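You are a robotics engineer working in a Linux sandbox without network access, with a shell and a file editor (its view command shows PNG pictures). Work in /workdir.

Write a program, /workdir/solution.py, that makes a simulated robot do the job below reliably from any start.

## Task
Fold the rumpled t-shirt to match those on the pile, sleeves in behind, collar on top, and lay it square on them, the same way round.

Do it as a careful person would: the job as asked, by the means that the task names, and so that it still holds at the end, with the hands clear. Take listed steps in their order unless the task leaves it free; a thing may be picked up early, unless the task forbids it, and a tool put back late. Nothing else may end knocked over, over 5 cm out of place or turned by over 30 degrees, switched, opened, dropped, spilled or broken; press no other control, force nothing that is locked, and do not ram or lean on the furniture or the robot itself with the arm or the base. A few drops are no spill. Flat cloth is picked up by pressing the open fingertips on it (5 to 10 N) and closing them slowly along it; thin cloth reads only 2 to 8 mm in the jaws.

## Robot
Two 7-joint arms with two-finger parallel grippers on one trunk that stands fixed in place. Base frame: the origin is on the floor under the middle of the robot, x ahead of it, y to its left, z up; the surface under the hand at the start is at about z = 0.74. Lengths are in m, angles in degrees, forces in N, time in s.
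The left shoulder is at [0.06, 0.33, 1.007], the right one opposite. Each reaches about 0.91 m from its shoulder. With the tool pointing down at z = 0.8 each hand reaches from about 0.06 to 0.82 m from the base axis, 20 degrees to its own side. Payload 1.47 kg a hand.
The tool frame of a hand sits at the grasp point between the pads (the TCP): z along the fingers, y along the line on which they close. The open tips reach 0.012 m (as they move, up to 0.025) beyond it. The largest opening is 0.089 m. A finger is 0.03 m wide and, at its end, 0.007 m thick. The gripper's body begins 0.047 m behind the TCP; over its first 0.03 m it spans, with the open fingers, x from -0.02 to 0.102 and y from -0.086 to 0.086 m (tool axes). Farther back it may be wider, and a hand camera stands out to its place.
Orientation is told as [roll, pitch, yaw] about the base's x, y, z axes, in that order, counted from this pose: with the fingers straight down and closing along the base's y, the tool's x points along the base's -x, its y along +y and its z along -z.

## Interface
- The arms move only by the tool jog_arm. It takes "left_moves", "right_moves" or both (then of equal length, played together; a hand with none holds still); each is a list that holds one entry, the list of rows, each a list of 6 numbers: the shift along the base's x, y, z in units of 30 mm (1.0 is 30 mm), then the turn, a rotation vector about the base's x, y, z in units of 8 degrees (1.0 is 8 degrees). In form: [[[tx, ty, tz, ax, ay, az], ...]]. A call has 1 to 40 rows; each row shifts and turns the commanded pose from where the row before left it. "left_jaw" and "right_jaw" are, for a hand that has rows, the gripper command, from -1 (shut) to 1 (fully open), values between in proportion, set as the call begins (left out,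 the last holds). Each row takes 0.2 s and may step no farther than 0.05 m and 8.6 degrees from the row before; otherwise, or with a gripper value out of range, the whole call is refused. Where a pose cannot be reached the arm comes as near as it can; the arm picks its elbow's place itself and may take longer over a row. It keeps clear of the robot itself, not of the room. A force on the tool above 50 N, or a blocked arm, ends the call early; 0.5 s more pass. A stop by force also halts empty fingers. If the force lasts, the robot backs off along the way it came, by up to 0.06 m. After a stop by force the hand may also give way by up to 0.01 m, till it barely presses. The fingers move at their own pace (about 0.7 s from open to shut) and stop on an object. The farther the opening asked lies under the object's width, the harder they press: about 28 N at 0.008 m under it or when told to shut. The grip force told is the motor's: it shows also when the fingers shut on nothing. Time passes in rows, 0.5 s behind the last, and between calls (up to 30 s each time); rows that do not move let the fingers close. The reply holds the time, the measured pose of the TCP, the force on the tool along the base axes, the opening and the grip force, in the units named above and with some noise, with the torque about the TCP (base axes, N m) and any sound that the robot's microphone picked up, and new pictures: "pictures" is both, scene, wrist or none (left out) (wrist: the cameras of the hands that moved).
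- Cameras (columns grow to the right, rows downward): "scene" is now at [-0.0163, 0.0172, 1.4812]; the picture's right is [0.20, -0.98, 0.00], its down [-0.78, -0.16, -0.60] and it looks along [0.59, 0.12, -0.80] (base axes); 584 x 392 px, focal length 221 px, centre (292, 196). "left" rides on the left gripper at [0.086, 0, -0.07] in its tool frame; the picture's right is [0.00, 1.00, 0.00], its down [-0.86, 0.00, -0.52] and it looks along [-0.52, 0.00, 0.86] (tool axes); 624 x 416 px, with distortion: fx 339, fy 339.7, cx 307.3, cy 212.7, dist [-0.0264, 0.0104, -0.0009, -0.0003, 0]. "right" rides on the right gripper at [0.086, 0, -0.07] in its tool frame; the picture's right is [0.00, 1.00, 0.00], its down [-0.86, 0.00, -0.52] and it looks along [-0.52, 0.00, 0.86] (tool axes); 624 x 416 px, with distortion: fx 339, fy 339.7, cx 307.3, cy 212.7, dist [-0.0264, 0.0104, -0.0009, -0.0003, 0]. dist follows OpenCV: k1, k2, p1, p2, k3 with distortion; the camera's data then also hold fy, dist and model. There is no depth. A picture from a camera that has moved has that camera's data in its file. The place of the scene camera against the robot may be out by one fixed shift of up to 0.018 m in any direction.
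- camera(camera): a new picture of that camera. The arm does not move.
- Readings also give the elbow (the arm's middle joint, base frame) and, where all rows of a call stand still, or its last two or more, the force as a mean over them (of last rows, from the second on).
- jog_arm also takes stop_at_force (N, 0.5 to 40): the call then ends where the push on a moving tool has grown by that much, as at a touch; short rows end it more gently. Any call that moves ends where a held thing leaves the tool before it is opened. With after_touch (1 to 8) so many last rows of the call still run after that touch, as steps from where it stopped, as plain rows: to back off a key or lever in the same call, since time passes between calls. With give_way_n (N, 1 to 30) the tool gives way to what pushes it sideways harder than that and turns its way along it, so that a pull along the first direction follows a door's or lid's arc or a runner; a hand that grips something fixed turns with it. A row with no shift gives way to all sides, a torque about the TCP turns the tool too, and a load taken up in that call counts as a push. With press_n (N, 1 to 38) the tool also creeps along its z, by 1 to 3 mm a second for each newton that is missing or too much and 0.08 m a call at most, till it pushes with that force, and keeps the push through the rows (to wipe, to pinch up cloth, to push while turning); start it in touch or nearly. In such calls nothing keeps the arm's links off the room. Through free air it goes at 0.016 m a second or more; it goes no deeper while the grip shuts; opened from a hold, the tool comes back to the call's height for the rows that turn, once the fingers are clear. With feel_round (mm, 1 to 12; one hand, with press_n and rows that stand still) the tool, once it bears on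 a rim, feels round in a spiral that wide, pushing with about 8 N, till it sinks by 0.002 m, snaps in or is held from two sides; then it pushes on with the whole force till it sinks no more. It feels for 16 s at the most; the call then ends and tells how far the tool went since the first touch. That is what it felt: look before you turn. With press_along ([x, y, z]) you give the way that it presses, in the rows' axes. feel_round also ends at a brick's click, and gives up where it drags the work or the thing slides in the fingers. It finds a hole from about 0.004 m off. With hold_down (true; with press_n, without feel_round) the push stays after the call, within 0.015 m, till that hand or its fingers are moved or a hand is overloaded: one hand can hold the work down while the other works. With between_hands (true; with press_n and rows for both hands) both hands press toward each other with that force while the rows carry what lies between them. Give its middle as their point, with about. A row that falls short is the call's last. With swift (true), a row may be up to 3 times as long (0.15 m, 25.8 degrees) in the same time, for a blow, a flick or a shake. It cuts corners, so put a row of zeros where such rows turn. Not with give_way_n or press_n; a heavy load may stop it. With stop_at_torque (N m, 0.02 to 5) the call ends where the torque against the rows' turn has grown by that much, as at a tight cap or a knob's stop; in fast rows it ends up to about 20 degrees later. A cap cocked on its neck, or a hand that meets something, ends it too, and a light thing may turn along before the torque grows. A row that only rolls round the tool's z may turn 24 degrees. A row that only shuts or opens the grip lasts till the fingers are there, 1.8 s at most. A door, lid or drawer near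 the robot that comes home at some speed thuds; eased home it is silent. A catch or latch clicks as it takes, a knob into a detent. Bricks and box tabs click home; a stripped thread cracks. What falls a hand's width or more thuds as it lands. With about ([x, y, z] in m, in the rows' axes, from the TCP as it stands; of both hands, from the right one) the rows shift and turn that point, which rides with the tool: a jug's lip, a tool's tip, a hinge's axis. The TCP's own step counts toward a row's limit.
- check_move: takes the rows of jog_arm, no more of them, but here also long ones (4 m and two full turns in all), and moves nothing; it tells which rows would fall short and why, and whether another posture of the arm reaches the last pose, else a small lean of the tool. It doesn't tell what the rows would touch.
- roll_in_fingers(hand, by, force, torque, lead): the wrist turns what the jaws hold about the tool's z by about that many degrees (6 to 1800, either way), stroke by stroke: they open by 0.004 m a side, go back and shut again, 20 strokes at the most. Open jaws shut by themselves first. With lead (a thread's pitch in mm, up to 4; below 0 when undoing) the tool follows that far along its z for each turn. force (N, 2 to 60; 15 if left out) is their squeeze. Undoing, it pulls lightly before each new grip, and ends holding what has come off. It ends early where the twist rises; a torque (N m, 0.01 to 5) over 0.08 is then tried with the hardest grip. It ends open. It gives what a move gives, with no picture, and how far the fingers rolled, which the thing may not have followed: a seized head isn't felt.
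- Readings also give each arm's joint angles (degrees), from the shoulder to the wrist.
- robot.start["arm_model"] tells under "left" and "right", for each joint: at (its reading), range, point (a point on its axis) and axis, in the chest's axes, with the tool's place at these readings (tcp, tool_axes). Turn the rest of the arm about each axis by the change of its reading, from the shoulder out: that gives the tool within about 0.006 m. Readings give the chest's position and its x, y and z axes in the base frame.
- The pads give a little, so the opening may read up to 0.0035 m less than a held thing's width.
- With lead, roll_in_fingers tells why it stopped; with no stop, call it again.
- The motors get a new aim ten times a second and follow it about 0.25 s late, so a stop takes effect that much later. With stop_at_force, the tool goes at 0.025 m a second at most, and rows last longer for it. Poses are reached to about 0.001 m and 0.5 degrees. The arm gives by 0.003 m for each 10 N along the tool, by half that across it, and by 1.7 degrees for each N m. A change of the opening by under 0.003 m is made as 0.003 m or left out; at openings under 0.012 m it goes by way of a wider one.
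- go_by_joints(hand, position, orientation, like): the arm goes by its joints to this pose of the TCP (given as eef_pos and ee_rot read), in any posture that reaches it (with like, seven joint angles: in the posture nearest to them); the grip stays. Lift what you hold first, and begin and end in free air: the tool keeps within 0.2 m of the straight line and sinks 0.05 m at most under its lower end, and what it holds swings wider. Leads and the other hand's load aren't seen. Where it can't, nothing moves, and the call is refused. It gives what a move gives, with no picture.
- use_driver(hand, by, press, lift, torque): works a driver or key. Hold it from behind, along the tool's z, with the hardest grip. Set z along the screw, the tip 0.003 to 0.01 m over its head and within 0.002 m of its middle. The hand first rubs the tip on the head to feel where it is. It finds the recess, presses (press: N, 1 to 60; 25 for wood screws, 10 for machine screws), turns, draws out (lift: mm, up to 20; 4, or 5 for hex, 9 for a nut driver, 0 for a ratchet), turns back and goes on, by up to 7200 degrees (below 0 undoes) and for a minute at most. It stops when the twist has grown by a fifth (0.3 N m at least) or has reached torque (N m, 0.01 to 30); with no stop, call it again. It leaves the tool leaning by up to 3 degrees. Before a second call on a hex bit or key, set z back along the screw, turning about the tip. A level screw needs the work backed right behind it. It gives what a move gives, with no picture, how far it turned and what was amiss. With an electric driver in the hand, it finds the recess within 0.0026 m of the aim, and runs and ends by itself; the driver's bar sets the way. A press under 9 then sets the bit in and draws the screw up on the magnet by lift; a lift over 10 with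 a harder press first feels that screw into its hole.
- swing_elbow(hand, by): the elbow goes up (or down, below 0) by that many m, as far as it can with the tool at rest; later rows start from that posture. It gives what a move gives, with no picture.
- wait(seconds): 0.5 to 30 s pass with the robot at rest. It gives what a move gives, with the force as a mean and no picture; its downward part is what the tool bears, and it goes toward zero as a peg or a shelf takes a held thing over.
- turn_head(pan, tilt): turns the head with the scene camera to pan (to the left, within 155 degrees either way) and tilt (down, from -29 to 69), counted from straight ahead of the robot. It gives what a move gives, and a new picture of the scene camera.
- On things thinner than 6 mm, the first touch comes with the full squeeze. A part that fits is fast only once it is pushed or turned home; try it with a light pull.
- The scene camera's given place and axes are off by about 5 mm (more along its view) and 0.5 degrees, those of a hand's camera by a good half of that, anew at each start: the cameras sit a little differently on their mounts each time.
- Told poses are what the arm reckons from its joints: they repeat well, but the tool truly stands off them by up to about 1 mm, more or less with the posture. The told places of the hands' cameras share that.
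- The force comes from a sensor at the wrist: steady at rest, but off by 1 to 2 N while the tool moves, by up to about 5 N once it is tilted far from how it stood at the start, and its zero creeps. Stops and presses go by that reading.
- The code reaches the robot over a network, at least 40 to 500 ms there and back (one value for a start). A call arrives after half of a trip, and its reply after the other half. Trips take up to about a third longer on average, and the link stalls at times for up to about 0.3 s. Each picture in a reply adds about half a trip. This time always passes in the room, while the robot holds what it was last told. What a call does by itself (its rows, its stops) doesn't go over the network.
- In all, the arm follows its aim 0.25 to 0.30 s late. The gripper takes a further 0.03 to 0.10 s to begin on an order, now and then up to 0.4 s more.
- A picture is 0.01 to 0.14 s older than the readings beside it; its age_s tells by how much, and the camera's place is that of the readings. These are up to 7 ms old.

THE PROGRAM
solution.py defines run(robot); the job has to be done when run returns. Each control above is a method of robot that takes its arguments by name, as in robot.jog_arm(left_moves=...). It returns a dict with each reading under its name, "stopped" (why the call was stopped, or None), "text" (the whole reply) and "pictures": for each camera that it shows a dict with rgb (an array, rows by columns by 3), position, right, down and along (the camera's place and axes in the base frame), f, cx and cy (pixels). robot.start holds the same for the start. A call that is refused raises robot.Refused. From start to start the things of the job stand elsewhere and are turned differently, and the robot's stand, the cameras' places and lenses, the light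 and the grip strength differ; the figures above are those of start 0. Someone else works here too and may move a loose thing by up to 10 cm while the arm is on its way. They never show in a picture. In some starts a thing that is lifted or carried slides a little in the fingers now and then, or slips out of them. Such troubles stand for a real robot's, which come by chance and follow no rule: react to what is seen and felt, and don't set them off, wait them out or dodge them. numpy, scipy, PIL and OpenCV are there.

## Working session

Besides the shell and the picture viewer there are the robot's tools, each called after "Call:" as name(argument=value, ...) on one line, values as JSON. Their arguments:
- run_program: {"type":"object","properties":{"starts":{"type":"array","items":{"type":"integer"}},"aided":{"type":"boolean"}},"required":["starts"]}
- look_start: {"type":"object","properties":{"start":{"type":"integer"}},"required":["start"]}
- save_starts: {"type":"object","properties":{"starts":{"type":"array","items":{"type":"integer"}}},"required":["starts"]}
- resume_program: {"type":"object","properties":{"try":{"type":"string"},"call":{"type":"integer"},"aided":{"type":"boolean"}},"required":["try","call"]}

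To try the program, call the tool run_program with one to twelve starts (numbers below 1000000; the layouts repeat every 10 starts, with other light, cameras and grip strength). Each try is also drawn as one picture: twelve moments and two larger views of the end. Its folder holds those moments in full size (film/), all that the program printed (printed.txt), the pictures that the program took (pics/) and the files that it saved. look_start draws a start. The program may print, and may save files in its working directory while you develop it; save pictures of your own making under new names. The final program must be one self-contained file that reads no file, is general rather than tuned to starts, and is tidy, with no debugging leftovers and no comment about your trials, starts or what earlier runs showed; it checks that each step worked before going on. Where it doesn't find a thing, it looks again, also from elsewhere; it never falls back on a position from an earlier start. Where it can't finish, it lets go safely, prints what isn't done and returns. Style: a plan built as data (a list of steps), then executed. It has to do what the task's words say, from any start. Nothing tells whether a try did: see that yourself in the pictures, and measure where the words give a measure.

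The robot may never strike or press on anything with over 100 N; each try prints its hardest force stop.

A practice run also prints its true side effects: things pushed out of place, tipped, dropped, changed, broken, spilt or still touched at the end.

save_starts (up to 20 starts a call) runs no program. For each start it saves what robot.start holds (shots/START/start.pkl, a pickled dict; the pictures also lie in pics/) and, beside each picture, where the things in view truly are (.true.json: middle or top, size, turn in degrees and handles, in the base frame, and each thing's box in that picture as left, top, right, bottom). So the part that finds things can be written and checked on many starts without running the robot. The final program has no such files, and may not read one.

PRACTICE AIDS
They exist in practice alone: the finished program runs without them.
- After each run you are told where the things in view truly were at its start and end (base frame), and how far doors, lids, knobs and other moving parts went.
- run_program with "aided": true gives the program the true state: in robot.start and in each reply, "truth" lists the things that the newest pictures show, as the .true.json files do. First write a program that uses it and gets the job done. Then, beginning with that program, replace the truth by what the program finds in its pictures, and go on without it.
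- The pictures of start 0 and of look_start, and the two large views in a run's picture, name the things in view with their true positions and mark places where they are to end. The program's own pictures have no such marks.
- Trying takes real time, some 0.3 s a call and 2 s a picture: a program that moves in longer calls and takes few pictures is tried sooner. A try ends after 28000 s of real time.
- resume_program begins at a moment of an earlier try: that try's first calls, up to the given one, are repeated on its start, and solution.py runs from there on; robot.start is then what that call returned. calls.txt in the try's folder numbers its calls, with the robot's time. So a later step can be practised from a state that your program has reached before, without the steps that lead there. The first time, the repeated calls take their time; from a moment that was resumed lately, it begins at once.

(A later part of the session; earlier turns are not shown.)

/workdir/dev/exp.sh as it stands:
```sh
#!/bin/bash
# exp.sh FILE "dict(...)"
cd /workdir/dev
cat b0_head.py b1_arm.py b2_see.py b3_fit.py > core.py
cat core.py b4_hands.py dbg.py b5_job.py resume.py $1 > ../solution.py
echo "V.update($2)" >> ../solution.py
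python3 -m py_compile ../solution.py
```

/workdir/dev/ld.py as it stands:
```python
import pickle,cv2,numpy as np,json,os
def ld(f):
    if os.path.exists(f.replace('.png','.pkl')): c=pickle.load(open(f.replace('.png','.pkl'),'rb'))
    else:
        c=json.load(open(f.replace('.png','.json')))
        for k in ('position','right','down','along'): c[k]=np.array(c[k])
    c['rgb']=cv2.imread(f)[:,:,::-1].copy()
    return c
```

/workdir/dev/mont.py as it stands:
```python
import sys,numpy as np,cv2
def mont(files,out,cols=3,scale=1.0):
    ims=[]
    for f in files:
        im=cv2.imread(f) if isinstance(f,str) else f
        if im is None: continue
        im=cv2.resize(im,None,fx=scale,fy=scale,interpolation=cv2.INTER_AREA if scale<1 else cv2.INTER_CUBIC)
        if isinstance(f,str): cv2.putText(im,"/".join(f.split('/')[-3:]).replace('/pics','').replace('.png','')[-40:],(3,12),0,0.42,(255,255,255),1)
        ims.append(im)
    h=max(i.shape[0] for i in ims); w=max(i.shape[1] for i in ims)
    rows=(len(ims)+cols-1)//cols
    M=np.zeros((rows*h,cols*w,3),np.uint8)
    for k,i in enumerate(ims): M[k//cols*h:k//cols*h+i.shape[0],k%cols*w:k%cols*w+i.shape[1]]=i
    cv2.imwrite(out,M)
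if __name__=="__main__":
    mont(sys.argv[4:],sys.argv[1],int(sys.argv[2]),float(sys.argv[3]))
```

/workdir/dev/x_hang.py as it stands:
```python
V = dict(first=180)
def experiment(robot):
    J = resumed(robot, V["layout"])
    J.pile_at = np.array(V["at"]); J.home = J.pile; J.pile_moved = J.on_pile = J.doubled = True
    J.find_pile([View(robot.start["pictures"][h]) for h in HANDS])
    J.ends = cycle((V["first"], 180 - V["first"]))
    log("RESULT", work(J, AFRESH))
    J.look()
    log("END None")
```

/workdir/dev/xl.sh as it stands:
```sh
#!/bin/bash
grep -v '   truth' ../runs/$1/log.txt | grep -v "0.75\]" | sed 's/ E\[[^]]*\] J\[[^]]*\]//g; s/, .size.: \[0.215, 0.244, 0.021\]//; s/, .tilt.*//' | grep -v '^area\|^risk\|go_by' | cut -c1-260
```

```bash
cd /workdir/dev; ls ../runs/049_start85 | grep -v '^c[0-9]'; ls ../runs/051_start101 ../runs/051_start101/film; for r in 80 81 82 83 84 85 86 87 88 89; do echo $r; grep truth ../runs/049_start$r/log.txt | tail -3 | cut -c1-330; done | head -44
```

```text
calls.txt
film
film.png
log.txt
pics
printed.txt
solution.py
../runs/051_start101:
calls.txt
film
film.png
pics
printed.txt
solution.py

../runs/051_start101/film:
00_0s.png
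01_21s.png
02_43s.png
03_69s.png
04_86s.png
05_106s.png
06_127s.png
07_153s.png
08_181s.png
09_229s.png
10_276s.png
11_320s.png
80
   truth {'centre': [0.537, 0.504, 0.791], 'corners': [[0.423, 0.596, 0.791], [0.44, 0.4, 0.797], [0.682, 0.415, 0.78], [0.658, 0.626, 0.784]], 'top_z': 0.808, 'own_corners': [[0.654, 0.572, 0.791], [0.666, 0.482, 0.79], [0.543, 0.545, 0.787], [0.546, 0.488, 0.793]], 'lies_open': 0.3, 'neck': [0.644, 0.51, 0.787]}
   piletruth {'centre': [0.556, 0.511, 0.771], 'size': [0.215, 0.244, 0.021], 'yaw': -86.0, 'tilt': 0, 'foot_top_z': [0.761, 0.781]}
   piletruth {'centre': [0.565, 0.508, 0.75], 'size': [0.215, 0.244, 0.021], 'yaw': -88.0, 'tilt': 0, 'foot_top_z': [0.738, 0.762]}
81
   truth {'centre': [0.603, 0.61, 0.791], 'corners': [[0.498, 0.709, 0.787], [0.503, 0.505, 0.8], [0.721, 0.501, 0.78], [0.719, 0.713, 0.794]], 'top_z': 0.813, 'own_corners': [[0.707, 0.649, 0.79], [0.714, 0.559, 0.787], [0.636, 0.632, 0.787], [0.632, 0.583, 0.792]], 'lies_open': 0.29, 'neck': [0.722, 0.623, 0.786]}
   piletruth {'centre': [0.606, 0.612, 0.771], 'size': [0.215, 0.244, 0.021], 'yaw': -87.0, 'tilt': 0, 'foot_top_z': [0.761, 0.781]}
   piletruth {'centre': [0.615, 0.608, 0.75], 'size': [0.215, 0.244, 0.021], 'yaw': -89.0, 'tilt': 0, 'foot_top_z': [0.738, 0.762]}
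82
   truth {'centre': [0.447, 0.512, 0.791], 'corners': [[0.341, 0.611, 0.799], [0.345, 0.403, 0.795], [0.58, 0.404, 0.779], [0.578, 0.618, 0.785]], 'top_z': 0.812, 'own_corners': [[0.572, 0.561, 0.792], [0.575, 0.474, 0.79], [0.474, 0.542, 0.787], [0.423, 0.603, 0.793]], 'lies_open': 0.29, 'neck': [0.556, 0.516, 0.787]}
   piletruth {'centre': [0.463, 0.511, 0.771], 'size': [0.215, 0.244, 0.021], 'yaw': -88.0, 'tilt': 0, 'foot_top_z': [0.761, 0.781]}
   piletruth {'centre': [0.471, 0.509, 0.75], 'size': [0.215, 0.244, 0.021], 'yaw': -88.0, 'tilt': 0, 'foot_top_z': [0.738, 0.762]}
83
   truth {'centre': [0.441, 0.409, 0.79], 'corners': [[0.337, 0.308, 0.793], [0.574, 0.294, 0.776], [0.58, 0.503, 0.788], [0.344, 0.526, 0.789]], 'top_z': 0.813, 'own_corners': [[0.566, 0.456, 0.798], [0.555, 0.343, 0.785], [0.466, 0.445, 0.787], [0.463, 0.403, 0.791]], 'lies_open': 0.31, 'neck': [0.545, 0.396, 0.788]}
   piletruth {'centre': [0.457, 0.41, 0.771], 'size': [0.215, 0.244, 0.021], 'yaw': -88.0, 'tilt': 0, 'foot_top_z': [0.761, 0.781]}
   piletruth {'centre': [0.465, 0.405, 0.75], 'size': [0.215, 0.244, 0.021], 'yaw': -90.0, 'tilt': 0, 'foot_top_z': [0.738, 0.762]}
84
   truth {'centre': [0.546, 0.505, 0.792], 'corners': [[0.434, 0.608, 0.796], [0.447, 0.407, 0.793], [0.68, 0.413, 0.787], [0.666, 0.604, 0.786]], 'top_z': 0.816, 'own_corners': [[0.652, 0.537, 0.788], [0.665, 0.467, 0.79], [0.552, 0.544, 0.789], [0.585, 0.488, 0.793]], 'lies_open': 0.29, 'neck': [0.665, 0.484, 0.794]}
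   piletruth {'centre': [0.556, 0.513, 0.771], 'size': [0.215, 0.244, 0.021], 'yaw': -87.0, 'tilt': 0, 'foot_top_z': [0.761, 0.781]}
   piletruth {'centre': [0.568, 0.509, 0.75], 'size': [0.215, 0.244, 0.021], 'yaw': -88.0, 'tilt': 0, 'foot_top_z': [0.738, 0.762]}
85
   truth {'centre': [0.498, 0.358, 0.792], 'corners': [[0.389, 0.445, 0.79], [0.4, 0.256, 0.789], [0.63, 0.269, 0.789], [0.623, 0.455, 0.792]], 'top_z': 0.815, 'own_corners': [[0.621, 0.399, 0.79], [0.61, 0.324, 0.787], [0.505, 0.372, 0.786], [0.468, 0.45, 0.8]], 'lies_open': 0.26, 'neck': [0.607, 0.359, 0.786]}
   piletruth {'centre': [0.494, 0.366, 0.771], 'size': [0.215, 0.244, 0.021], 'yaw': -90.0, 'tilt': 0, 'foot_top_z': [0.761, 0.781]}
   piletruth {'centre': [0.516, 0.362, 0.75], 'size': [0.215, 0.244, 0.021], 'yaw': -89.0, 'tilt': 0, 'foot_top_z': [0.738, 0.762]}
86
   truth {'centre': [0.539, 0.609, 0.791], 'corners': [[0.42, 0.701, 0.787], [0.447, 0.499, 0.796], [0.674, 0.519, 0.792], [0.644, 0.731, 0.793]], 'top_z': 0.816, 'own_corners': [[0.642, 0.669, 0.79], [0.661, 0.582, 0.793], [0.559, 0.648, 0.788], [0.574, 0.59, 0.79]], 'lies_open': 0.29, 'neck': [0.652, 0.62, 0.789]}
   piletruth {'centre': [0.558, 0.611, 0.771], 'size': [0.215, 0.244, 0.021], 'yaw': -85.0, 'tilt': 0, 'foot_top_z': [0.761, 0.781]}
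   piletruth {'centre': [0.567, 0.609, 0.75], 'size': [0.215, 0.244, 0.021], 'yaw': -86.0, 'tilt': 0, 'foot_top_z': [0.738, 0.762]}
87
   truth {'centre': [0.495, 0.607, 0.792], 'corners': [[0.386, 0.704, 0.793], [0.398, 0.5, 0.785], [0.629, 0.506, 0.787], [0.622, 0.717, 0.784]], 'top_z': 0.815, 'own_corners': [[0.616, 0.663, 0.793], [0.618, 0.565, 0.788], [0.529, 0.63, 0.795], [0.471, 0.668, 0.791]], 'lies_open': 0.29, 'neck': [0.605, 0.609, 0.787]}
   piletruth {'centre': [0.508, 0.612, 0.771], 'size': [0.215, 0.244, 0.021], 'yaw': -90.0, 'tilt': 0, 'foot_top_z': [0.761, 0.781]}
   piletruth {'centre': [0.517, 0.607, 0.75], 'size': [0.215, 0.244, 0.021], 'yaw': -89.0, 'tilt': 0, 'foot_top_z': [0.738, 0.762]}
88
   truth {'centre': [0.503, 0.608, 0.792], 'corners': [[0.393, 0.7, 0.794], [0.405, 0.503, 0.791], [0.636, 0.516, 0.784], [0.621, 0.727, 0.789]], 'top_z': 0.812, 'own_corners': [[0.622, 0.667, 0.792], [0.626, 0.585, 0.794], [0.539, 0.629, 0.787], [0.515, 0.682, 0.793]], 'lies_open': 0.29, 'neck': [0.609, 0.61, 0.791]}
   piletruth {'centre': [0.515, 0.608, 0.771], 'size': [0.215, 0.244, 0.021], 'yaw': -88.0, 'tilt': 0, 'foot_top_z': [0.761, 0.781]}
   piletruth {'centre': [0.523, 0.606, 0.75], 'size': [0.215, 0.244, 0.021], 'yaw': -89.0, 'tilt': 0, 'foot_top_z': [0.738, 0.762]}
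89
   truth {'centre': [0.387, 0.359, 0.792], 'corners': [[0.28, 0.449, 0.792], [0.291, 0.254, 0.796], [0.521, 0.253, 0.779], [0.517, 0.461, 0.786]], 'top_z': 0.813, 'own_corners': [[0.507, 0.393, 0.791], [0.521, 0.311, 0.791], [0.379, 0.385, 0.788], [0.373, 0.431, 0.79]], 'lies_open': 0.29, 'neck': [0.487, 0.354, 0.787]}
   piletruth {'centre': [0.397, 0.358, 0.771], 'size': [0.215, 0.244, 0.021], 'yaw': -89.0, 'tilt': 0, 'foot_top_z': [0.761, 0.781]}
   piletruth {'centre': [0.408, 0.355, 0.75], 'size': [0.215, 0.244, 0.021], 'yaw': -90.0, 'tilt': 0, 'foot_top_z': [0.738, 0.762]}
```

```bash
cd /workdir/dev; ./exp.sh x_hang.py "dict(layout=7, at=[0.426,0.062])"
```

```text
(no output)
```

Call:
resume_program(try="051_start107", call=128, aided=true)

```text
start 107: the program ran to its end; ended at 402 s after 21 calls; force stops 0; side effects: none; picture: runs/058_start107/film.png
truly, at the start (base frame, m): rumpled orange t-shirt middle [0.564, 0.232, 0.766], its own corners (two of the hem, then the upper outer ends) [[0.506, 0.22, 0.746], [0.54, 0.261, 0.742], [0.568, 0.198, 0.741], [0.59, 0.376, 0.747]], the middle of its top edge [0.61, 0.262, 0.742], 20% lying open; red plug middle [0.548, -0.25, 0.746], turned -90.0 degrees; folded orange t-shirt middle [0.505, 0.607, 0.771], turned -89.0 degrees; folded orange t-shirt middle [0.513, 0.612, 0.75], turned -91.0 degrees
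truly, at the end (base frame, m): rumpled orange t-shirt middle [0.709, 0.068, 0.774], its own corners (two of the hem, then the upper outer ends) [[0.77, 0.097, 0.742], [0.737, 0.037, 0.742], [0.733, 0.067, 0.758], [0.672, 0.158, 0.741]], the middle of its top edge [0.747, 0.031, 0.742], 13% lying open
```

```bash
cd /workdir/dev; grep -v '   truth' ../runs/058_start107/log.txt | sed 's/ E\[[^]]*\] J\[[^]]*\]//g; s/, .size.: \[0.215, 0.244, 0.021\]//; s/, .tilt.*//' | cut -c1-200 | head -50
```

```text
variant {'first': 180, 'layout': 7, 'at': [0.426, 0.062]}
area 0.0458 print 0.005
pile [0.427 0.062] [0.229 0.2  ] angle -2.4 flare 1.2 jut 0.003 0.019 print 0.0050 [-0.041 -0.002] creases 6
STEP take the shirt off the pile
risk 0.17 {'left': (180, [57.0, -27.0, -44.0, 128.0, -19.0, 73.0, -68.0])}
1 go_by_joints t 356.5 real 8.8 stop None |l [0.4396, 0.2927, 1.0097] [0.1, 0.1, 89.7] F[0.0, 0.0, 0.1] o0.0 g22.8 |r [0.3401, -0.03, 1.3001] [0.0, 41.9, 180.0] F[-0.8, 1.8, 0.9] o0.0 g21.1
2 jog_arm t 358.9 real 2.3 stop None |l [0.3309, 0.065, 0.8733] [-0.1, 0.0, 90.4] F[-0.2, 0.5, -0.3] o0.0454 g0.1 |r [0.3401, -0.03, 1.3] [0.0, 41.9, 180.0] F[-1.1, 1.7, 1.0] o0.0 g21.5
3 jog_arm t 360.6 real 10.5 stop None |l [0.3298, 0.0632, 0.8202] [0.0, -0.1, 89.9] F[-0.1, 0.2, -0.3] o0.0454 g0.0 |r [0.3401, -0.03, 1.3] [0.0, 41.9, 180.0] F[-0.9, 1.8, 0.9] o0.0 g21.5
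4 jog_arm t 361.8 real 10.3 stop None |l [0.3292, 0.0633, 0.812] [0.0, -0.1, 89.9] F[0.0, 0.1, 0.8] o0.0454 g0.1 |r [0.3401, -0.03, 1.3] [0.0, 41.9, 180.0] F[-0.9, 1.8, 0.9] o0.0 g21.5
5 jog_arm t 363.0 real 10.0 stop None |l [0.3307, 0.063, 0.8089] [-0.3, 0.0, 89.9] F[-0.2, 1.1, 5.9] o0.0457 g0.7 |r [0.34, -0.03, 1.3] [0.0, 41.9, 180.0] F[-1.0, 1.9, 0.8] o0.0 g21.9
6 jog_arm t 365.2 real 27.7 stop None |l [0.3318, 0.0621, 0.8108] [-0.3, 0.0, 89.9] F[2.5, -0.1, 5.1] o0.0076 g20.6 |r [0.3401, -0.03, 1.3] [0.0, 41.9, 180.0] F[-1.0, 1.8, 0.8] o0.0 g21.8
7 jog_arm t 370.1 real 55.5 stop None |l [0.7037, 0.0718, 0.8138] [0.3, -0.1, 90.0] F[-0.5, 1.0, -0.5] o0.0068 g18.4 |r [0.3403, -0.03, 1.3] [0.0, 41.9, 180.0] F[-0.5, 1.8, 1.0] o0.0 g21.3
8 jog_arm t 372.2 real 17.1 stop None |l [0.7044, 0.0711, 0.877] [-2.3, 1.1, 90.0] F[-0.3, 0.2, -0.1] o0.0605 g0.2 |r [0.34, -0.03, 1.3] [0.0, 41.9, 180.0] F[-1.4, 2.0, 1.1] o0.0 g21.5
9 jog_arm t 374.2 real 5.6 stop None |l [0.6603, 0.2924, 1.0081] [-0.3, -0.1, 89.8] F[-0.4, 0.7, -0.3] o0.0605 g0.0 |r [0.3401, -0.03, 1.3] [0.0, 41.9, 180.0] F[-0.8, 2.1, 0.4] o0.0 g21.3
10 go_by_joints t 377.8 real 4.6 stop None |l [0.3397, 0.3034, 1.2998] [0.0, 42.1, 180.0] F[-0.2, 0.1, -0.2] o0.0605 g0.1 |r [0.3401, -0.03, 1.3] [0.0, 41.9, 180.0] F[-1.2, 2.1, 0.9] o0.0 g22.0
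11 jog_arm t 379.0 real 2.4 stop None |l [0.3396, 0.3033, 1.2997] [0.0, 42.1, 180.0] F[-0.5, 0.2, -0.4] o0.0 g21.0 |r [0.3401, -0.03, 1.3] [0.0, 41.9, 180.0] F[-1.1, 2.1, 0.9] o0.0 g21.7
area 0.0439 print 0.004
pile [0.43  0.067] [0.23  0.197] angle -0.9 flare 2.7 jut 0.003 0.002 print 0.0040 [-0.048  0.008] creases 15
STEP slide the pile back
slide [[0.419, -0.084, 0.756, 90.0], [0.504, 0.489, 0.756, 90.0]]
risk 0.0 {'left': (0, [5.0, -18.0, -0.0, 128.0, -0.0, 70.0, -85.0])}
12 go_by_joints t 381.9 real 4.6 stop None |l [0.441, 0.2933, 1.0095] [0.0, 0.1, 89.9] F[-0.1, 0.3, -0.2] o0.0 g20.9 |r [0.3401, -0.0301, 1.3] [0.0, 41.9, 180.0] F[-1.2, 1.9, 0.9] o0.0 g21.9
13 jog_arm t 383.7 real 2.0 stop None |l [0.418, -0.0832, 0.8163] [0.1, -0.5, 90.3] F[-0.2, 0.1, 0.0] o0.0889 g0.2 |r [0.34, -0.0299, 1.2998] [0.1, 41.9, -180.0] F[-0.9, 1.9, 0.6] o0.0 g21.8
14 jog_arm t 386.8 real 5.5 stop None |l [0.418, -0.0854, 0.7558] [-0.1, 0.3, 89.7] F[-0.5, 0.6, -0.1] o0.0889 g0.1 |r [0.3401, -0.03, 1.3] [0.0, 41.9, 180.0] F[-0.7, 1.8, 0.6] o0.0 g21.7
15 jog_arm t 391.5 real 10.6 stop None |l [0.5049, 0.4908, 0.7558] [-0.1, 0.4, 89.7] F[0.0, -0.6, -0.3] o0.0889 g0.1 |r [0.3401, -0.03, 1.3] [0.0, 41.9, 180.0] F[-1.0, 2.2, 0.7] o0.0 g21.8
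16 jog_arm t 393.1 real 2.2 stop None |l [0.5043, 0.4786, 0.8155] [-0.1, 0.3, 90.1] F[-1.2, 0.3, -0.5] o0.0889 g0.0 |r [0.3402, -0.03, 1.3] [0.0, 41.9, 180.0] F[-1.0, 1.5, 0.6] o0.0 g21.7
17 jog_arm t 394.3 real 1.3 stop None |l [0.5049, 0.4788, 1.0097] [-0.1, -0.2, 90.1] F[-0.4, 0.4, -0.5] o0.0889 g0.0 |r [0.3403, -0.0299, 1.2999] [0.1, 41.9, 180.0] F[-0.6, 1.9, 0.5] o0.0 g22.2
risk 0.0 {'left': (0, [-17.0, -36.0, -17.0, 134.0, 1.0, 52.0, -33.0])}
18 go_by_joints t 396.6 real 2.3 stop None |l [0.4048, 0.5523, 1.1193] [-6.6, 29.8, 178.3] F[0.3, 0.3, -0.5] o0.0889 g0.1 |r [0.3401, -0.03, 1.3] [0.0, 41.9, 180.0] F[-0.4, 2.1, 0.6] o0.0 g21.6
19 jog_arm t 397.8 real 1.9 stop None |l [0.4051, 0.5511, 1.1207] [-6.9, 30.2, 178.1] F[-0.3, 0.3, -0.4] o0.0889 g0.1 |r [0.3401, -0.03, 1.3] [0.0, 41.9, 180.0] F[-0.5, 2.0, 0.8] o0.0 g22.2
   piletruth {'centre': [0.494, 0.613, 0.771], 'yaw': -87.0
   piletruth {'centre': [0.513, 0.613, 0.75], 'yaw': -87.0
area 0.0465 print 0.0038
pile [0.499 0.616] [0.233 0.208] angle 2.6 flare 3.5 jut 0.005 0.003 print 0.0038 [-0.044  0.008] creases 16
RESULT None
20 go_by_joints t 399.7 real 2.6 stop None |l [0.3401, 0.3032, 1.3002] [-0.3, 42.1, -180.0] F[-0.3, -0.2, -0.4] o0.0889 g0.0 |r [0.34, -0.03, 1.3] [0.0, 41.9, 180.0] F[-0.9, 1.9, 0.8] o0.0 g21.7
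21 jog_arm t 401.5 real 3.1 stop None |l [0.3404, 0.3033, 1.3001] [-0.3, 42.1, 180.0] F[-0.6, -0.2, -0.6] o0.0 g23.0 |r [0.3401, -0.03, 1.3] [0.0, 41.9, 180.0] F[-1.0, 1.8, 0.8] o0.0 g21.5
area 0.0244 print 0.0008
END None
```

```bash
cd /workdir/dev; python3 final.py; cp ../solution.py final_v2.py; diff final_v1.py final_v2.py; head -16 ../solution.py; wc ../solution.py
```

```text
unused: ['_', '__init__', 'run']
lines 1104 longest 159 log ['        light = np.log(np.maximum(self.rgb[..., 0], 1)) * inside']
188c188
<     """Picks for each hand the way round of the tool and the first posture that keep its route clearest.
---
>     """Picks for each hand the way round of the tool and the first posture that keep its route clearest, also of the other arm.
208,212c208,209
<     if len(options) == 1:
<         (h, (turns, begin, risk, awkward, _)), = options.items()
<         i = np.argmin(risk + awkward)
<         return risk[i], {h: (turns[i], begin[i])}
<     left, right = options["left"], options["right"]
---
>     idle = lambda h: ([0], [joints[h]], np.zeros(1), np.zeros(1), arms[h].body(joints[h][None])[0][None])
>     left, right = (options.get(h) or idle(h) for h in HANDS)
217c214
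<     return risk[i, j], {"left": (left[0][i], left[1][i]), "right": (right[0][j], right[1][j])}
---
>     return risk[i, j], {h: (options[h][0][k], options[h][1][k]) for h, k in zip(HANDS, (i, j)) if h in options}
437c434
<         self.jut = np.max(np.abs(self.own(self.edge)) - self.size / 2)
---
>         self.jut = np.abs(self.own(self.edge)).max(0) - self.size / 2
727c724,725
<             self.hands.move(self.lay_routes({hand: self.hands.pose(hand)[3]}, 0.08, self.middle, 0.46))
---
>             self.hands.move({hand: self.down_route(hand, self.hands.pose(hand)[3])})
>             self.doubled = self.on_pile = False
748a747,752
>     def down_route(self, hand, yaw):
>         """How one hand lets the hanging shirt down: in the middle of the table, or beyond the pile if that stands there."""
>         if self.pile_is_home():
>             return self.lay_routes({hand: yaw}, 0.16, self.middle, 0.5)[hand]
>         return [self.arm[hand].leaning((self.pile_at[0] + 0.28, self.centre), TABLE + z, yaw) for z in (0.54, 0.08)]
> 
793,796c797,798
<             up = [arm.leaning((min(xy[0], x), xy[1]), TABLE + z, grip[3]) for x, z in ((1, 0.14), (0.66, 0.54))]
<             if self.pile_is_home():
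<                 return [grip, *up, *self.lay_routes({hand: grip[3]}, 0.16, self.middle, 0.5)[hand]]
<             return [grip, *up] + [arm.leaning((self.pile_at[0] + 0.28, self.centre), TABLE + z, grip[3]) for z in (0.54, 0.08)]
---
>             top = arm.leaning((np.clip(xy[0], self.near + 0.22, 0.66), xy[1]), TABLE + 0.54, grip[3])
>             return [grip, arm.leaning(xy, TABLE + 0.14, grip[3]), top, *self.down_route(hand, grip[3])]
868c870
<                 and min(side * fit.tip(side)[1] for side in (1, -1)) > 0.186)
---
>                 and min(side * fit.tip(side)[1] for side in (1, -1)) > 0.196 / slack)
934,937c936,939
<     def is_neat(self, box, over):
<         """Whether what was last seen is as square as the pile, at most that much larger, and shows the chest."""
<         excess = box.size - self.home.size
<         return (self.face_up and np.all((excess > -0.018 * self.slack) & (excess < np.array(over) * self.slack)) and box.jut < 0.018 * self.slack
---
>     def is_neat(self, box, over, jut):
>         """Whether what was last seen shows the chest, is at most that much longer and wider than the pile, and juts out no farther."""
>         excess = (box.size - self.home.size) / self.slack
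>         return (self.face_up and np.all((excess > -0.018) & (excess < over) & (box.jut / self.slack < jut))
942c944
<         return self.is_neat(self.packet, (0.022, 0.027))
---
>         return self.is_neat(self.packet, (0.022, 0.027), (0.018, 0.0105))
993c995
<             over = (0.12, 0.05), (0, 0.055), (-0.06, 0.04), (end, 0.022)
---
>             over = (0.12, 0.06), (0, 0.062), (-0.07, 0.042), (end, 0.022)
1006c1008
<         return self.on_pile and self.is_neat(self.pile, (0.024, 0.028))
---
>         return self.on_pile and self.is_neat(self.pile, (0.024, 0.028), (0.018, 0.017))
"""Folds a rumpled t-shirt like those on the pile and lays it square on them.

The shirt is lifted and laid down until it lies flat and face down; then its sides and its collar end are folded over.
The pile stands by a wall, where only one arm gets at it, so it is slid up to the folded shirt, takes it, and is slid back.
All is seen with the hands' cameras. PLAN, at the end, lists the steps, each with the check that it has to pass.
"""
import math
from collections import namedtuple
from contextlib import suppress
from functools import partial
from itertools import cycle

import cv2
import numpy as np
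from scipy import ndimage
from scipy.spatial.transform import Rotation
 1104  7194 56548 ../solution.py
```

Call:
run_program(starts=[110,111,112,113,114,115,116,117,118,119])

```text
start 110: the program ran to its end; ended at 495 s after 195 calls; force stops 0; side effects: none; picture: runs/059_start110/film.png
truly, at the start (base frame, m): rumpled orange t-shirt middle [0.573, 0.05, 0.766], its own corners (two of the hem, then the upper outer ends) [[0.518, 0.026, 0.746], [0.544, 0.074, 0.742], [0.583, 0.017, 0.741], [0.57, 0.196, 0.747]], the middle of its top edge [0.612, 0.089, 0.742], 20% lying open; red plug middle [0.598, -0.35, 0.746], turned -90.0 degrees; folded orange t-shirt middle [0.555, 0.507, 0.771], turned -89.0 degrees; folded orange t-shirt middle [0.563, 0.512, 0.75], turned -91.0 degrees
truly, at the end (base frame, m): rumpled orange t-shirt middle [0.543, 0.503, 0.792], its own corners (two of the hem, then the upper outer ends) [[0.659, 0.529, 0.792], [0.65, 0.467, 0.791], [0.526, 0.474, 0.792], [0.575, 0.497, 0.798]], the middle of its top edge [0.642, 0.504, 0.787], 28% lying open; folded orange t-shirt middle [0.545, 0.509, 0.771], turned -91.0 degrees; folded orange t-shirt middle [0.565, 0.505, 0.75], turned -89.0 degrees
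Could not fold the right side in; starting afresh.
Done: the shirt lies folded on the pile.

start 111: the program ran to its end; ended at 331 s after 128 calls; force stops 0; side effects: none; picture: runs/059_start111/film.png
truly, at the start (base frame, m): rumpled orange t-shirt middle [0.662, 0.251, 0.766], its own corners (two of the hem, then the upper outer ends) [[0.611, 0.219, 0.746], [0.63, 0.27, 0.742], [0.677, 0.219, 0.741], [0.637, 0.395, 0.747]], the middle of its top edge [0.695, 0.295, 0.742], 20% lying open; folded orange t-shirt middle [0.605, 0.607, 0.771], turned -89.0 degrees; folded orange t-shirt middle [0.613, 0.612, 0.75], turned -91.0 degrees; red plug middle [0.648, -0.25, 0.746], turned -90.0 degrees
truly, at the end (base frame, m): rumpled orange t-shirt middle [0.597, 0.613, 0.792], its own corners (two of the hem, then the upper outer ends) [[0.691, 0.646, 0.792], [0.715, 0.552, 0.798], [0.596, 0.605, 0.789], [0.65, 0.653, 0.797]], the middle of its top edge [0.708, 0.615, 0.789], 29% lying open; folded orange t-shirt middle [0.61, 0.611, 0.771], turned -88.0 degrees; folded orange t-shirt middle [0.618, 0.609, 0.75], turned -89.0 degrees
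Done: the shirt lies folded on the pile.

start 112: the program ran to its end; ended at 369 s after 150 calls; force stops 1, the hardest at 50 N; side effects: none; picture: runs/059_start112/film.png
truly, at the start (base frame, m): rumpled orange t-shirt middle [0.518, 0.03, 0.766], its own corners (two of the hem, then the upper outer ends) [[0.46, 0.018, 0.746], [0.494, 0.059, 0.742], [0.521, -0.004, 0.741], [0.545, 0.174, 0.747]], the middle of its top edge [0.565, 0.06, 0.742], 20% lying open; folded orange t-shirt middle [0.455, 0.507, 0.771], turned -89.0 degrees; red plug middle [0.498, -0.35, 0.746], turned -90.0 degrees; folded orange t-shirt middle [0.463, 0.512, 0.75], turned -91.0 degrees
truly, at the end (base frame, m): rumpled orange t-shirt middle [0.435, 0.512, 0.792], its own corners (two of the hem, then the upper outer ends) [[0.555, 0.557, 0.79], [0.555, 0.485, 0.787], [0.455, 0.541, 0.787], [0.414, 0.597, 0.794]], the middle of its top edge [0.546, 0.513, 0.789], 29% lying open; folded orange t-shirt middle [0.455, 0.51, 0.771], turned -88.0 degrees; folded orange t-shirt middle [0.466, 0.508, 0.75], turned -89.0 degrees
While trying to slide the pile up to the shirt: a move ended early (stopped in row 19 (left hand): the force on the tool passed its limit at 50 N (the readings are from after the stop); the commanded pose is now the measured one).
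Done: the shirt lies folded on the pile.

start 113: the program ran to its end; ended at 340 s after 134 calls; force stops 0; side effects: none; picture: runs/059_start113/film.png
truly, at the start (base frame, m): rumpled orange t-shirt middle [0.525, 0.011, 0.766], its own corners (two of the hem, then the upper outer ends) [[0.471, -0.014, 0.746], [0.495, 0.034, 0.742], [0.536, -0.022, 0.741], [0.517, 0.157, 0.747]], the middle of its top edge [0.563, 0.051, 0.742], 21% lying open; folded orange t-shirt middle [0.454, 0.407, 0.771], turned -89.0 degrees; folded orange t-shirt middle [0.463, 0.412, 0.75], turned -91.0 degrees; red plug middle [0.498, -0.45, 0.746], turned -90.0 degrees
truly, at the end (base frame, m): rumpled orange t-shirt middle [0.442, 0.411, 0.791], its own corners (two of the hem, then the upper outer ends) [[0.556, 0.468, 0.796], [0.571, 0.353, 0.786], [0.47, 0.448, 0.787], [0.46, 0.36, 0.795]], the middle of its top edge [0.549, 0.406, 0.793], 30% lying open; folded orange t-shirt middle [0.46, 0.409, 0.771], turned -87.0 degrees; folded orange t-shirt middle [0.468, 0.408, 0.75], turned -88.0 degrees
Done: the shirt lies folded on the pile.

start 114: the program ran to its end; ended at 313 s after 127 calls; force stops 0; side effects: none; picture: runs/059_start114/film.png
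truly, at the start (base frame, m): rumpled orange t-shirt middle [0.633, 0.122, 0.766], its own corners (two of the hem, then the upper outer ends) [[0.581, 0.092, 0.746], [0.601, 0.142, 0.742], [0.647, 0.09, 0.741], [0.613, 0.267, 0.747]], the middle of its top edge [0.667, 0.165, 0.742], 20% lying open; folded orange t-shirt middle [0.554, 0.507, 0.771], turned -89.0 degrees
truly, at the end (base frame, m): rumpled orange t-shirt middle [0.536, 0.509, 0.791], its own corners (two of the hem, then the upper outer ends) [[0.656, 0.556, 0.798], [0.659, 0.477, 0.789], [0.56, 0.539, 0.787], [0.534, 0.575, 0.79]], the middle of its top edge [0.646, 0.521, 0.788], 29% lying open; folded orange t-shirt middle [0.546, 0.508, 0.771], turned -88.0 degrees; folded orange t-shirt middle [0.555, 0.505, 0.75], turned -89.0 degrees
Done: the shirt lies folded on the pile.

start 115: the program ran to its end; ended at 419 s after 147 calls; force stops 0; side effects: none; picture: runs/059_start115/film.png
truly, at the start (base frame, m): rumpled orange t-shirt middle [0.476, -0.044, 0.766], its own corners (two of the hem, then the upper outer ends) [[0.417, -0.043, 0.746], [0.459, -0.011, 0.742], [0.472, -0.079, 0.741], [0.534, 0.09, 0.747]], the middle of its top edge [0.528, -0.025, 0.742], 20% lying open; folded orange t-shirt middle [0.504, 0.357, 0.771], turned -89.0 degrees; folded orange t-shirt middle [0.513, 0.362, 0.75], turned -91.0 degrees; red plug middle [0.548, -0.5, 0.746], turned -90.0 degrees
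truly, at the end (base frame, m): rumpled orange t-shirt middle [0.487, 0.354, 0.791], its own corners (two of the hem, then the upper outer ends) [[0.601, 0.409, 0.791], [0.628, 0.335, 0.793], [0.506, 0.379, 0.787], [0.494, 0.331, 0.791]], the middle of its top edge [0.589, 0.358, 0.787], 31% lying open; folded orange t-shirt middle [0.499, 0.358, 0.771], turned -86.0 degrees; folded orange t-shirt middle [0.511, 0.354, 0.75], turned -88.0 degrees
While trying to fold the collar end over: a move ended early (stopped in row 4 (left hand): the held thing left the tool; the commanded pose is now the measured one).
Done: the shirt lies folded on the pile.

start 116: the program ran to its end; ended at 372 s after 138 calls; force stops 0; side effects: none; picture: runs/059_start116/film.png
truly, at the start (base frame, m): rumpled orange t-shirt middle [0.624, 0.22, 0.766], its own corners (two of the hem, then the upper outer ends) [[0.583, 0.176, 0.746], [0.588, 0.23, 0.742], [0.646, 0.193, 0.741], [0.563, 0.353, 0.747]], the middle of its top edge [0.645, 0.271, 0.742], 20% lying open; folded orange t-shirt middle [0.555, 0.607, 0.771], turned -89.0 degrees; red plug middle [0.598, -0.25, 0.746], turned -90.0 degrees; folded orange t-shirt middle [0.563, 0.612, 0.75], turned -91.0 degrees
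truly, at the end (base frame, m): rumpled orange t-shirt middle [0.546, 0.615, 0.792], its own corners (two of the hem, then the upper outer ends) [[0.665, 0.669, 0.793], [0.656, 0.577, 0.801], [0.574, 0.629, 0.786], [0.571, 0.566, 0.796]], the middle of its top edge [0.651, 0.606, 0.797], 27% lying open; folded orange t-shirt middle [0.56, 0.617, 0.771], turned -88.0 degrees; folded orange t-shirt middle [0.573, 0.616, 0.75], turned -88.0 degrees
Done: the shirt lies folded on the pile.

start 117: the program ran to its end; ended at 385 s after 138 calls; force stops 0; side effects: none; picture: runs/059_start117/film.png
truly, at the start (base frame, m): rumpled orange t-shirt middle [0.564, 0.233, 0.766], its own corners (two of the hem, then the upper outer ends) [[0.506, 0.22, 0.746], [0.54, 0.261, 0.742], [0.568, 0.198, 0.741], [0.59, 0.376, 0.747]], the middle of its top edge [0.61, 0.263, 0.742], 20% lying open; folded orange t-shirt middle [0.504, 0.607, 0.771], turned -89.0 degrees; folded orange t-shirt middle [0.513, 0.612, 0.75], turned -91.0 degrees; red plug middle [0.548, -0.25, 0.746], turned -90.0 degrees
truly, at the end (base frame, m): rumpled orange t-shirt middle [0.49, 0.609, 0.793], its own corners (two of the hem, then the upper outer ends) [[0.604, 0.638, 0.793], [0.609, 0.586, 0.791], [0.47, 0.631, 0.789], [0.506, 0.683, 0.792]], the middle of its top edge [0.602, 0.615, 0.788], 25% lying open; folded orange t-shirt middle [0.511, 0.61, 0.771], turned -88.0 degrees; folded orange t-shirt middle [0.522, 0.609, 0.75], turned -88.0 degrees
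Done: the shirt lies folded on the pile.

start 118: the program ran to its end; ended at 372 s after 136 calls; force stops 0; side effects: none; picture: runs/059_start118/film.png
truly, at the start (base frame, m): rumpled orange t-shirt middle [0.574, 0.211, 0.766], its own corners (two of the hem, then the upper outer ends) [[0.532, 0.169, 0.746], [0.539, 0.222, 0.742], [0.596, 0.183, 0.741], [0.519, 0.346, 0.747]], the middle of its top edge [0.597, 0.261, 0.742], 21% lying open; red plug middle [0.548, -0.25, 0.746], turned -90.0 degrees
truly, at the end (base frame, m): rumpled orange t-shirt middle [0.492, 0.611, 0.792], its own corners (two of the hem, then the upper outer ends) [[0.615, 0.65, 0.793], [0.619, 0.589, 0.79], [0.483, 0.632, 0.786], [0.479, 0.677, 0.79]], the middle of its top edge [0.601, 0.598, 0.79], 29% lying open; folded orange t-shirt middle [0.509, 0.611, 0.771], turned -88.0 degrees; folded orange t-shirt middle [0.518, 0.612, 0.75], turned -88.0 degrees
Done: the shirt lies folded on the pile.

start 119: the program ran to its end; ended at 375 s after 134 calls; force stops 0; side effects: none; picture: runs/059_start119/film.png
truly, at the start (base frame, m): rumpled orange t-shirt middle [0.473, -0.092, 0.766], its own corners (two of the hem, then the upper outer ends) [[0.42, -0.121, 0.746], [0.442, -0.071, 0.742], [0.486, -0.125, 0.741], [0.457, 0.053, 0.747]], the middle of its top edge [0.508, -0.051, 0.742], 20% lying open; folded orange t-shirt middle [0.404, 0.357, 0.771], turned -89.0 degrees; red plug middle [0.448, -0.5, 0.746], turned -90.0 degrees
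truly, at the end (base frame, m): rumpled orange t-shirt middle [0.388, 0.359, 0.791], its own corners (two of the hem, then the upper outer ends) [[0.507, 0.41, 0.791], [0.511, 0.328, 0.801], [0.407, 0.389, 0.786], [0.409, 0.338, 0.791]], the middle of its top edge [0.496, 0.356, 0.787], 30% lying open; folded orange t-shirt middle [0.403, 0.358, 0.771], turned -88.0 degrees; folded orange t-shirt middle [0.415, 0.356, 0.75], turned -89.0 degrees
Done: the shirt lies folded on the pile.
```

```bash
cd /workdir/dev; cat last2.py; cmp final_v2.py ../solution.py && echo same; ls ../runs | tail -12
```

```text
"""last2.py RUNS: top view of the last close look, with the top pile shirt's true rectangle (from TOPS: run=x,y,turn)"""
import sys,glob,os
from core import *
from ld import ld
from mont import mont
ims=[]; px=300
for a in sys.argv[2:]:
    s,x,y,t=a.split(','); d='../runs/%s_start%s'%(sys.argv[1],s); c=np.array([float(x),float(y)]); t=float(t)+90
    cam=ld(sorted(glob.glob(d+'/pics/*_left.png'))[-1])
    v=View(cam,0.795); m=min(blobs(v.cloth,0.02),key=lambda m:np.linalg.norm(GRID[m].mean(0)-c)); b=Box(m,0)
    e=turned(outline(m)-c,-t); lo,hi=e.min(0),e.max(0)
    print(s,'Box %d x %d jut %d'%(*b.size*1e3,b.jut*1e3),'| outline extent beyond top shirt: near %d far %d right %d left %d'%((-0.122-lo[0])*1e3,(hi[0]-0.122)*1e3,(-0.1075-lo[1])*1e3,(hi[1]-0.1075)*1e3),'print y %d'%(b.own(GRID[m&v.print].mean(0))[1]*1e3))
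    g=np.linspace(0.16,-0.16,px); P=np.dstack([c[0]+g[:,None]+0*g,c[1]+g[None]+0*g[:,None],np.full((px,px),0.795)])
    u,w=project(cam,P); im=cv2.remap(cam['rgb'][:,:,::-1].copy(),u,w,cv2.INTER_CUBIC)
    im=np.clip(im*(200/np.percentile(im[...,2],90)),0,255).astype(np.uint8)
    r=turned(np.array([[1,1],[1,-1],[-1,-1],[-1,1]])*[0.122,0.1075],t); cv2.polylines(im,[np.round((0.16-r[:,::-1])/0.32*px).astype(np.int32)],True,(0,255,0),1)
    cv2.putText(im,s,(3,14),0,0.5,(255,255,255),1); ims.append(im)
mont(ims,'/tmp/m.png',5)
same
057_start107
058_start107
059_start110
059_start111
059_start112
059_start113
059_start114
059_start115
059_start116
059_start117
059_start118
059_start119
```

```bash
cd /workdir/dev; sed -i 's/b.jut\*1e3/b.jut.max()*1e3/' last2.py; python3 last2.py 059 110,.545,.509,-91 111,.610,.611,-88 112,.455,.510,-88 113,.460,.409,-87 114,.546,.508,-88 115,.499,.358,-86 116,.560,.617,-88 117,.511,.610,-88 118,.509,.611,-88 119,.403,.358,-88; ls ../runs/059_start110 ../runs/059_start110/film
```

```text
110 Box 231 x 219 jut 5 | outline extent beyond top shirt: near -4 far 1 right 7 left 6 print y 1
111 Box 238 x 221 jut 4 | outline extent beyond top shirt: near 3 far -5 right 3 left 9 print y 8
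112 Box 246 x 216 jut 2 | outline extent beyond top shirt: near 15 far -10 right 2 left 2 print y -6
113 Box 239 x 214 jut 3 | outline extent beyond top shirt: near 9 far -8 right 0 left 7 print y -4
114 Box 238 x 215 jut 3 | outline extent beyond top shirt: near 6 far -6 right 5 left -1 print y -1
115 Box 246 x 224 jut 7 | outline extent beyond top shirt: near 9 far 4 right 11 left 7 print y -4
116 Box 238 x 203 jut 2 | outline extent beyond top shirt: near 7 far -7 right -8 left 1 print y -9
117 Box 235 x 199 jut 9 | outline extent beyond top shirt: near 7 far -6 right -4 left -7 print y 3
118 Box 242 x 206 jut 4 | outline extent beyond top shirt: near 9 far -7 right 1 left 0 print y -6
119 Box 243 x 216 jut 4 | outline extent beyond top shirt: near 7 far -1 right 5 left 1 print y -3
../runs/059_start110:
calls.txt
film
film.png
pics
printed.txt
solution.py

../runs/059_start110/film:
00_0s.png
01_27s.png
02_54s.png
03_73s.png
04_101s.png
05_136s.png
06_170s.png
07_213s.png
08_269s.png
09_321s.png
10_402s.png
11_495s.png
```

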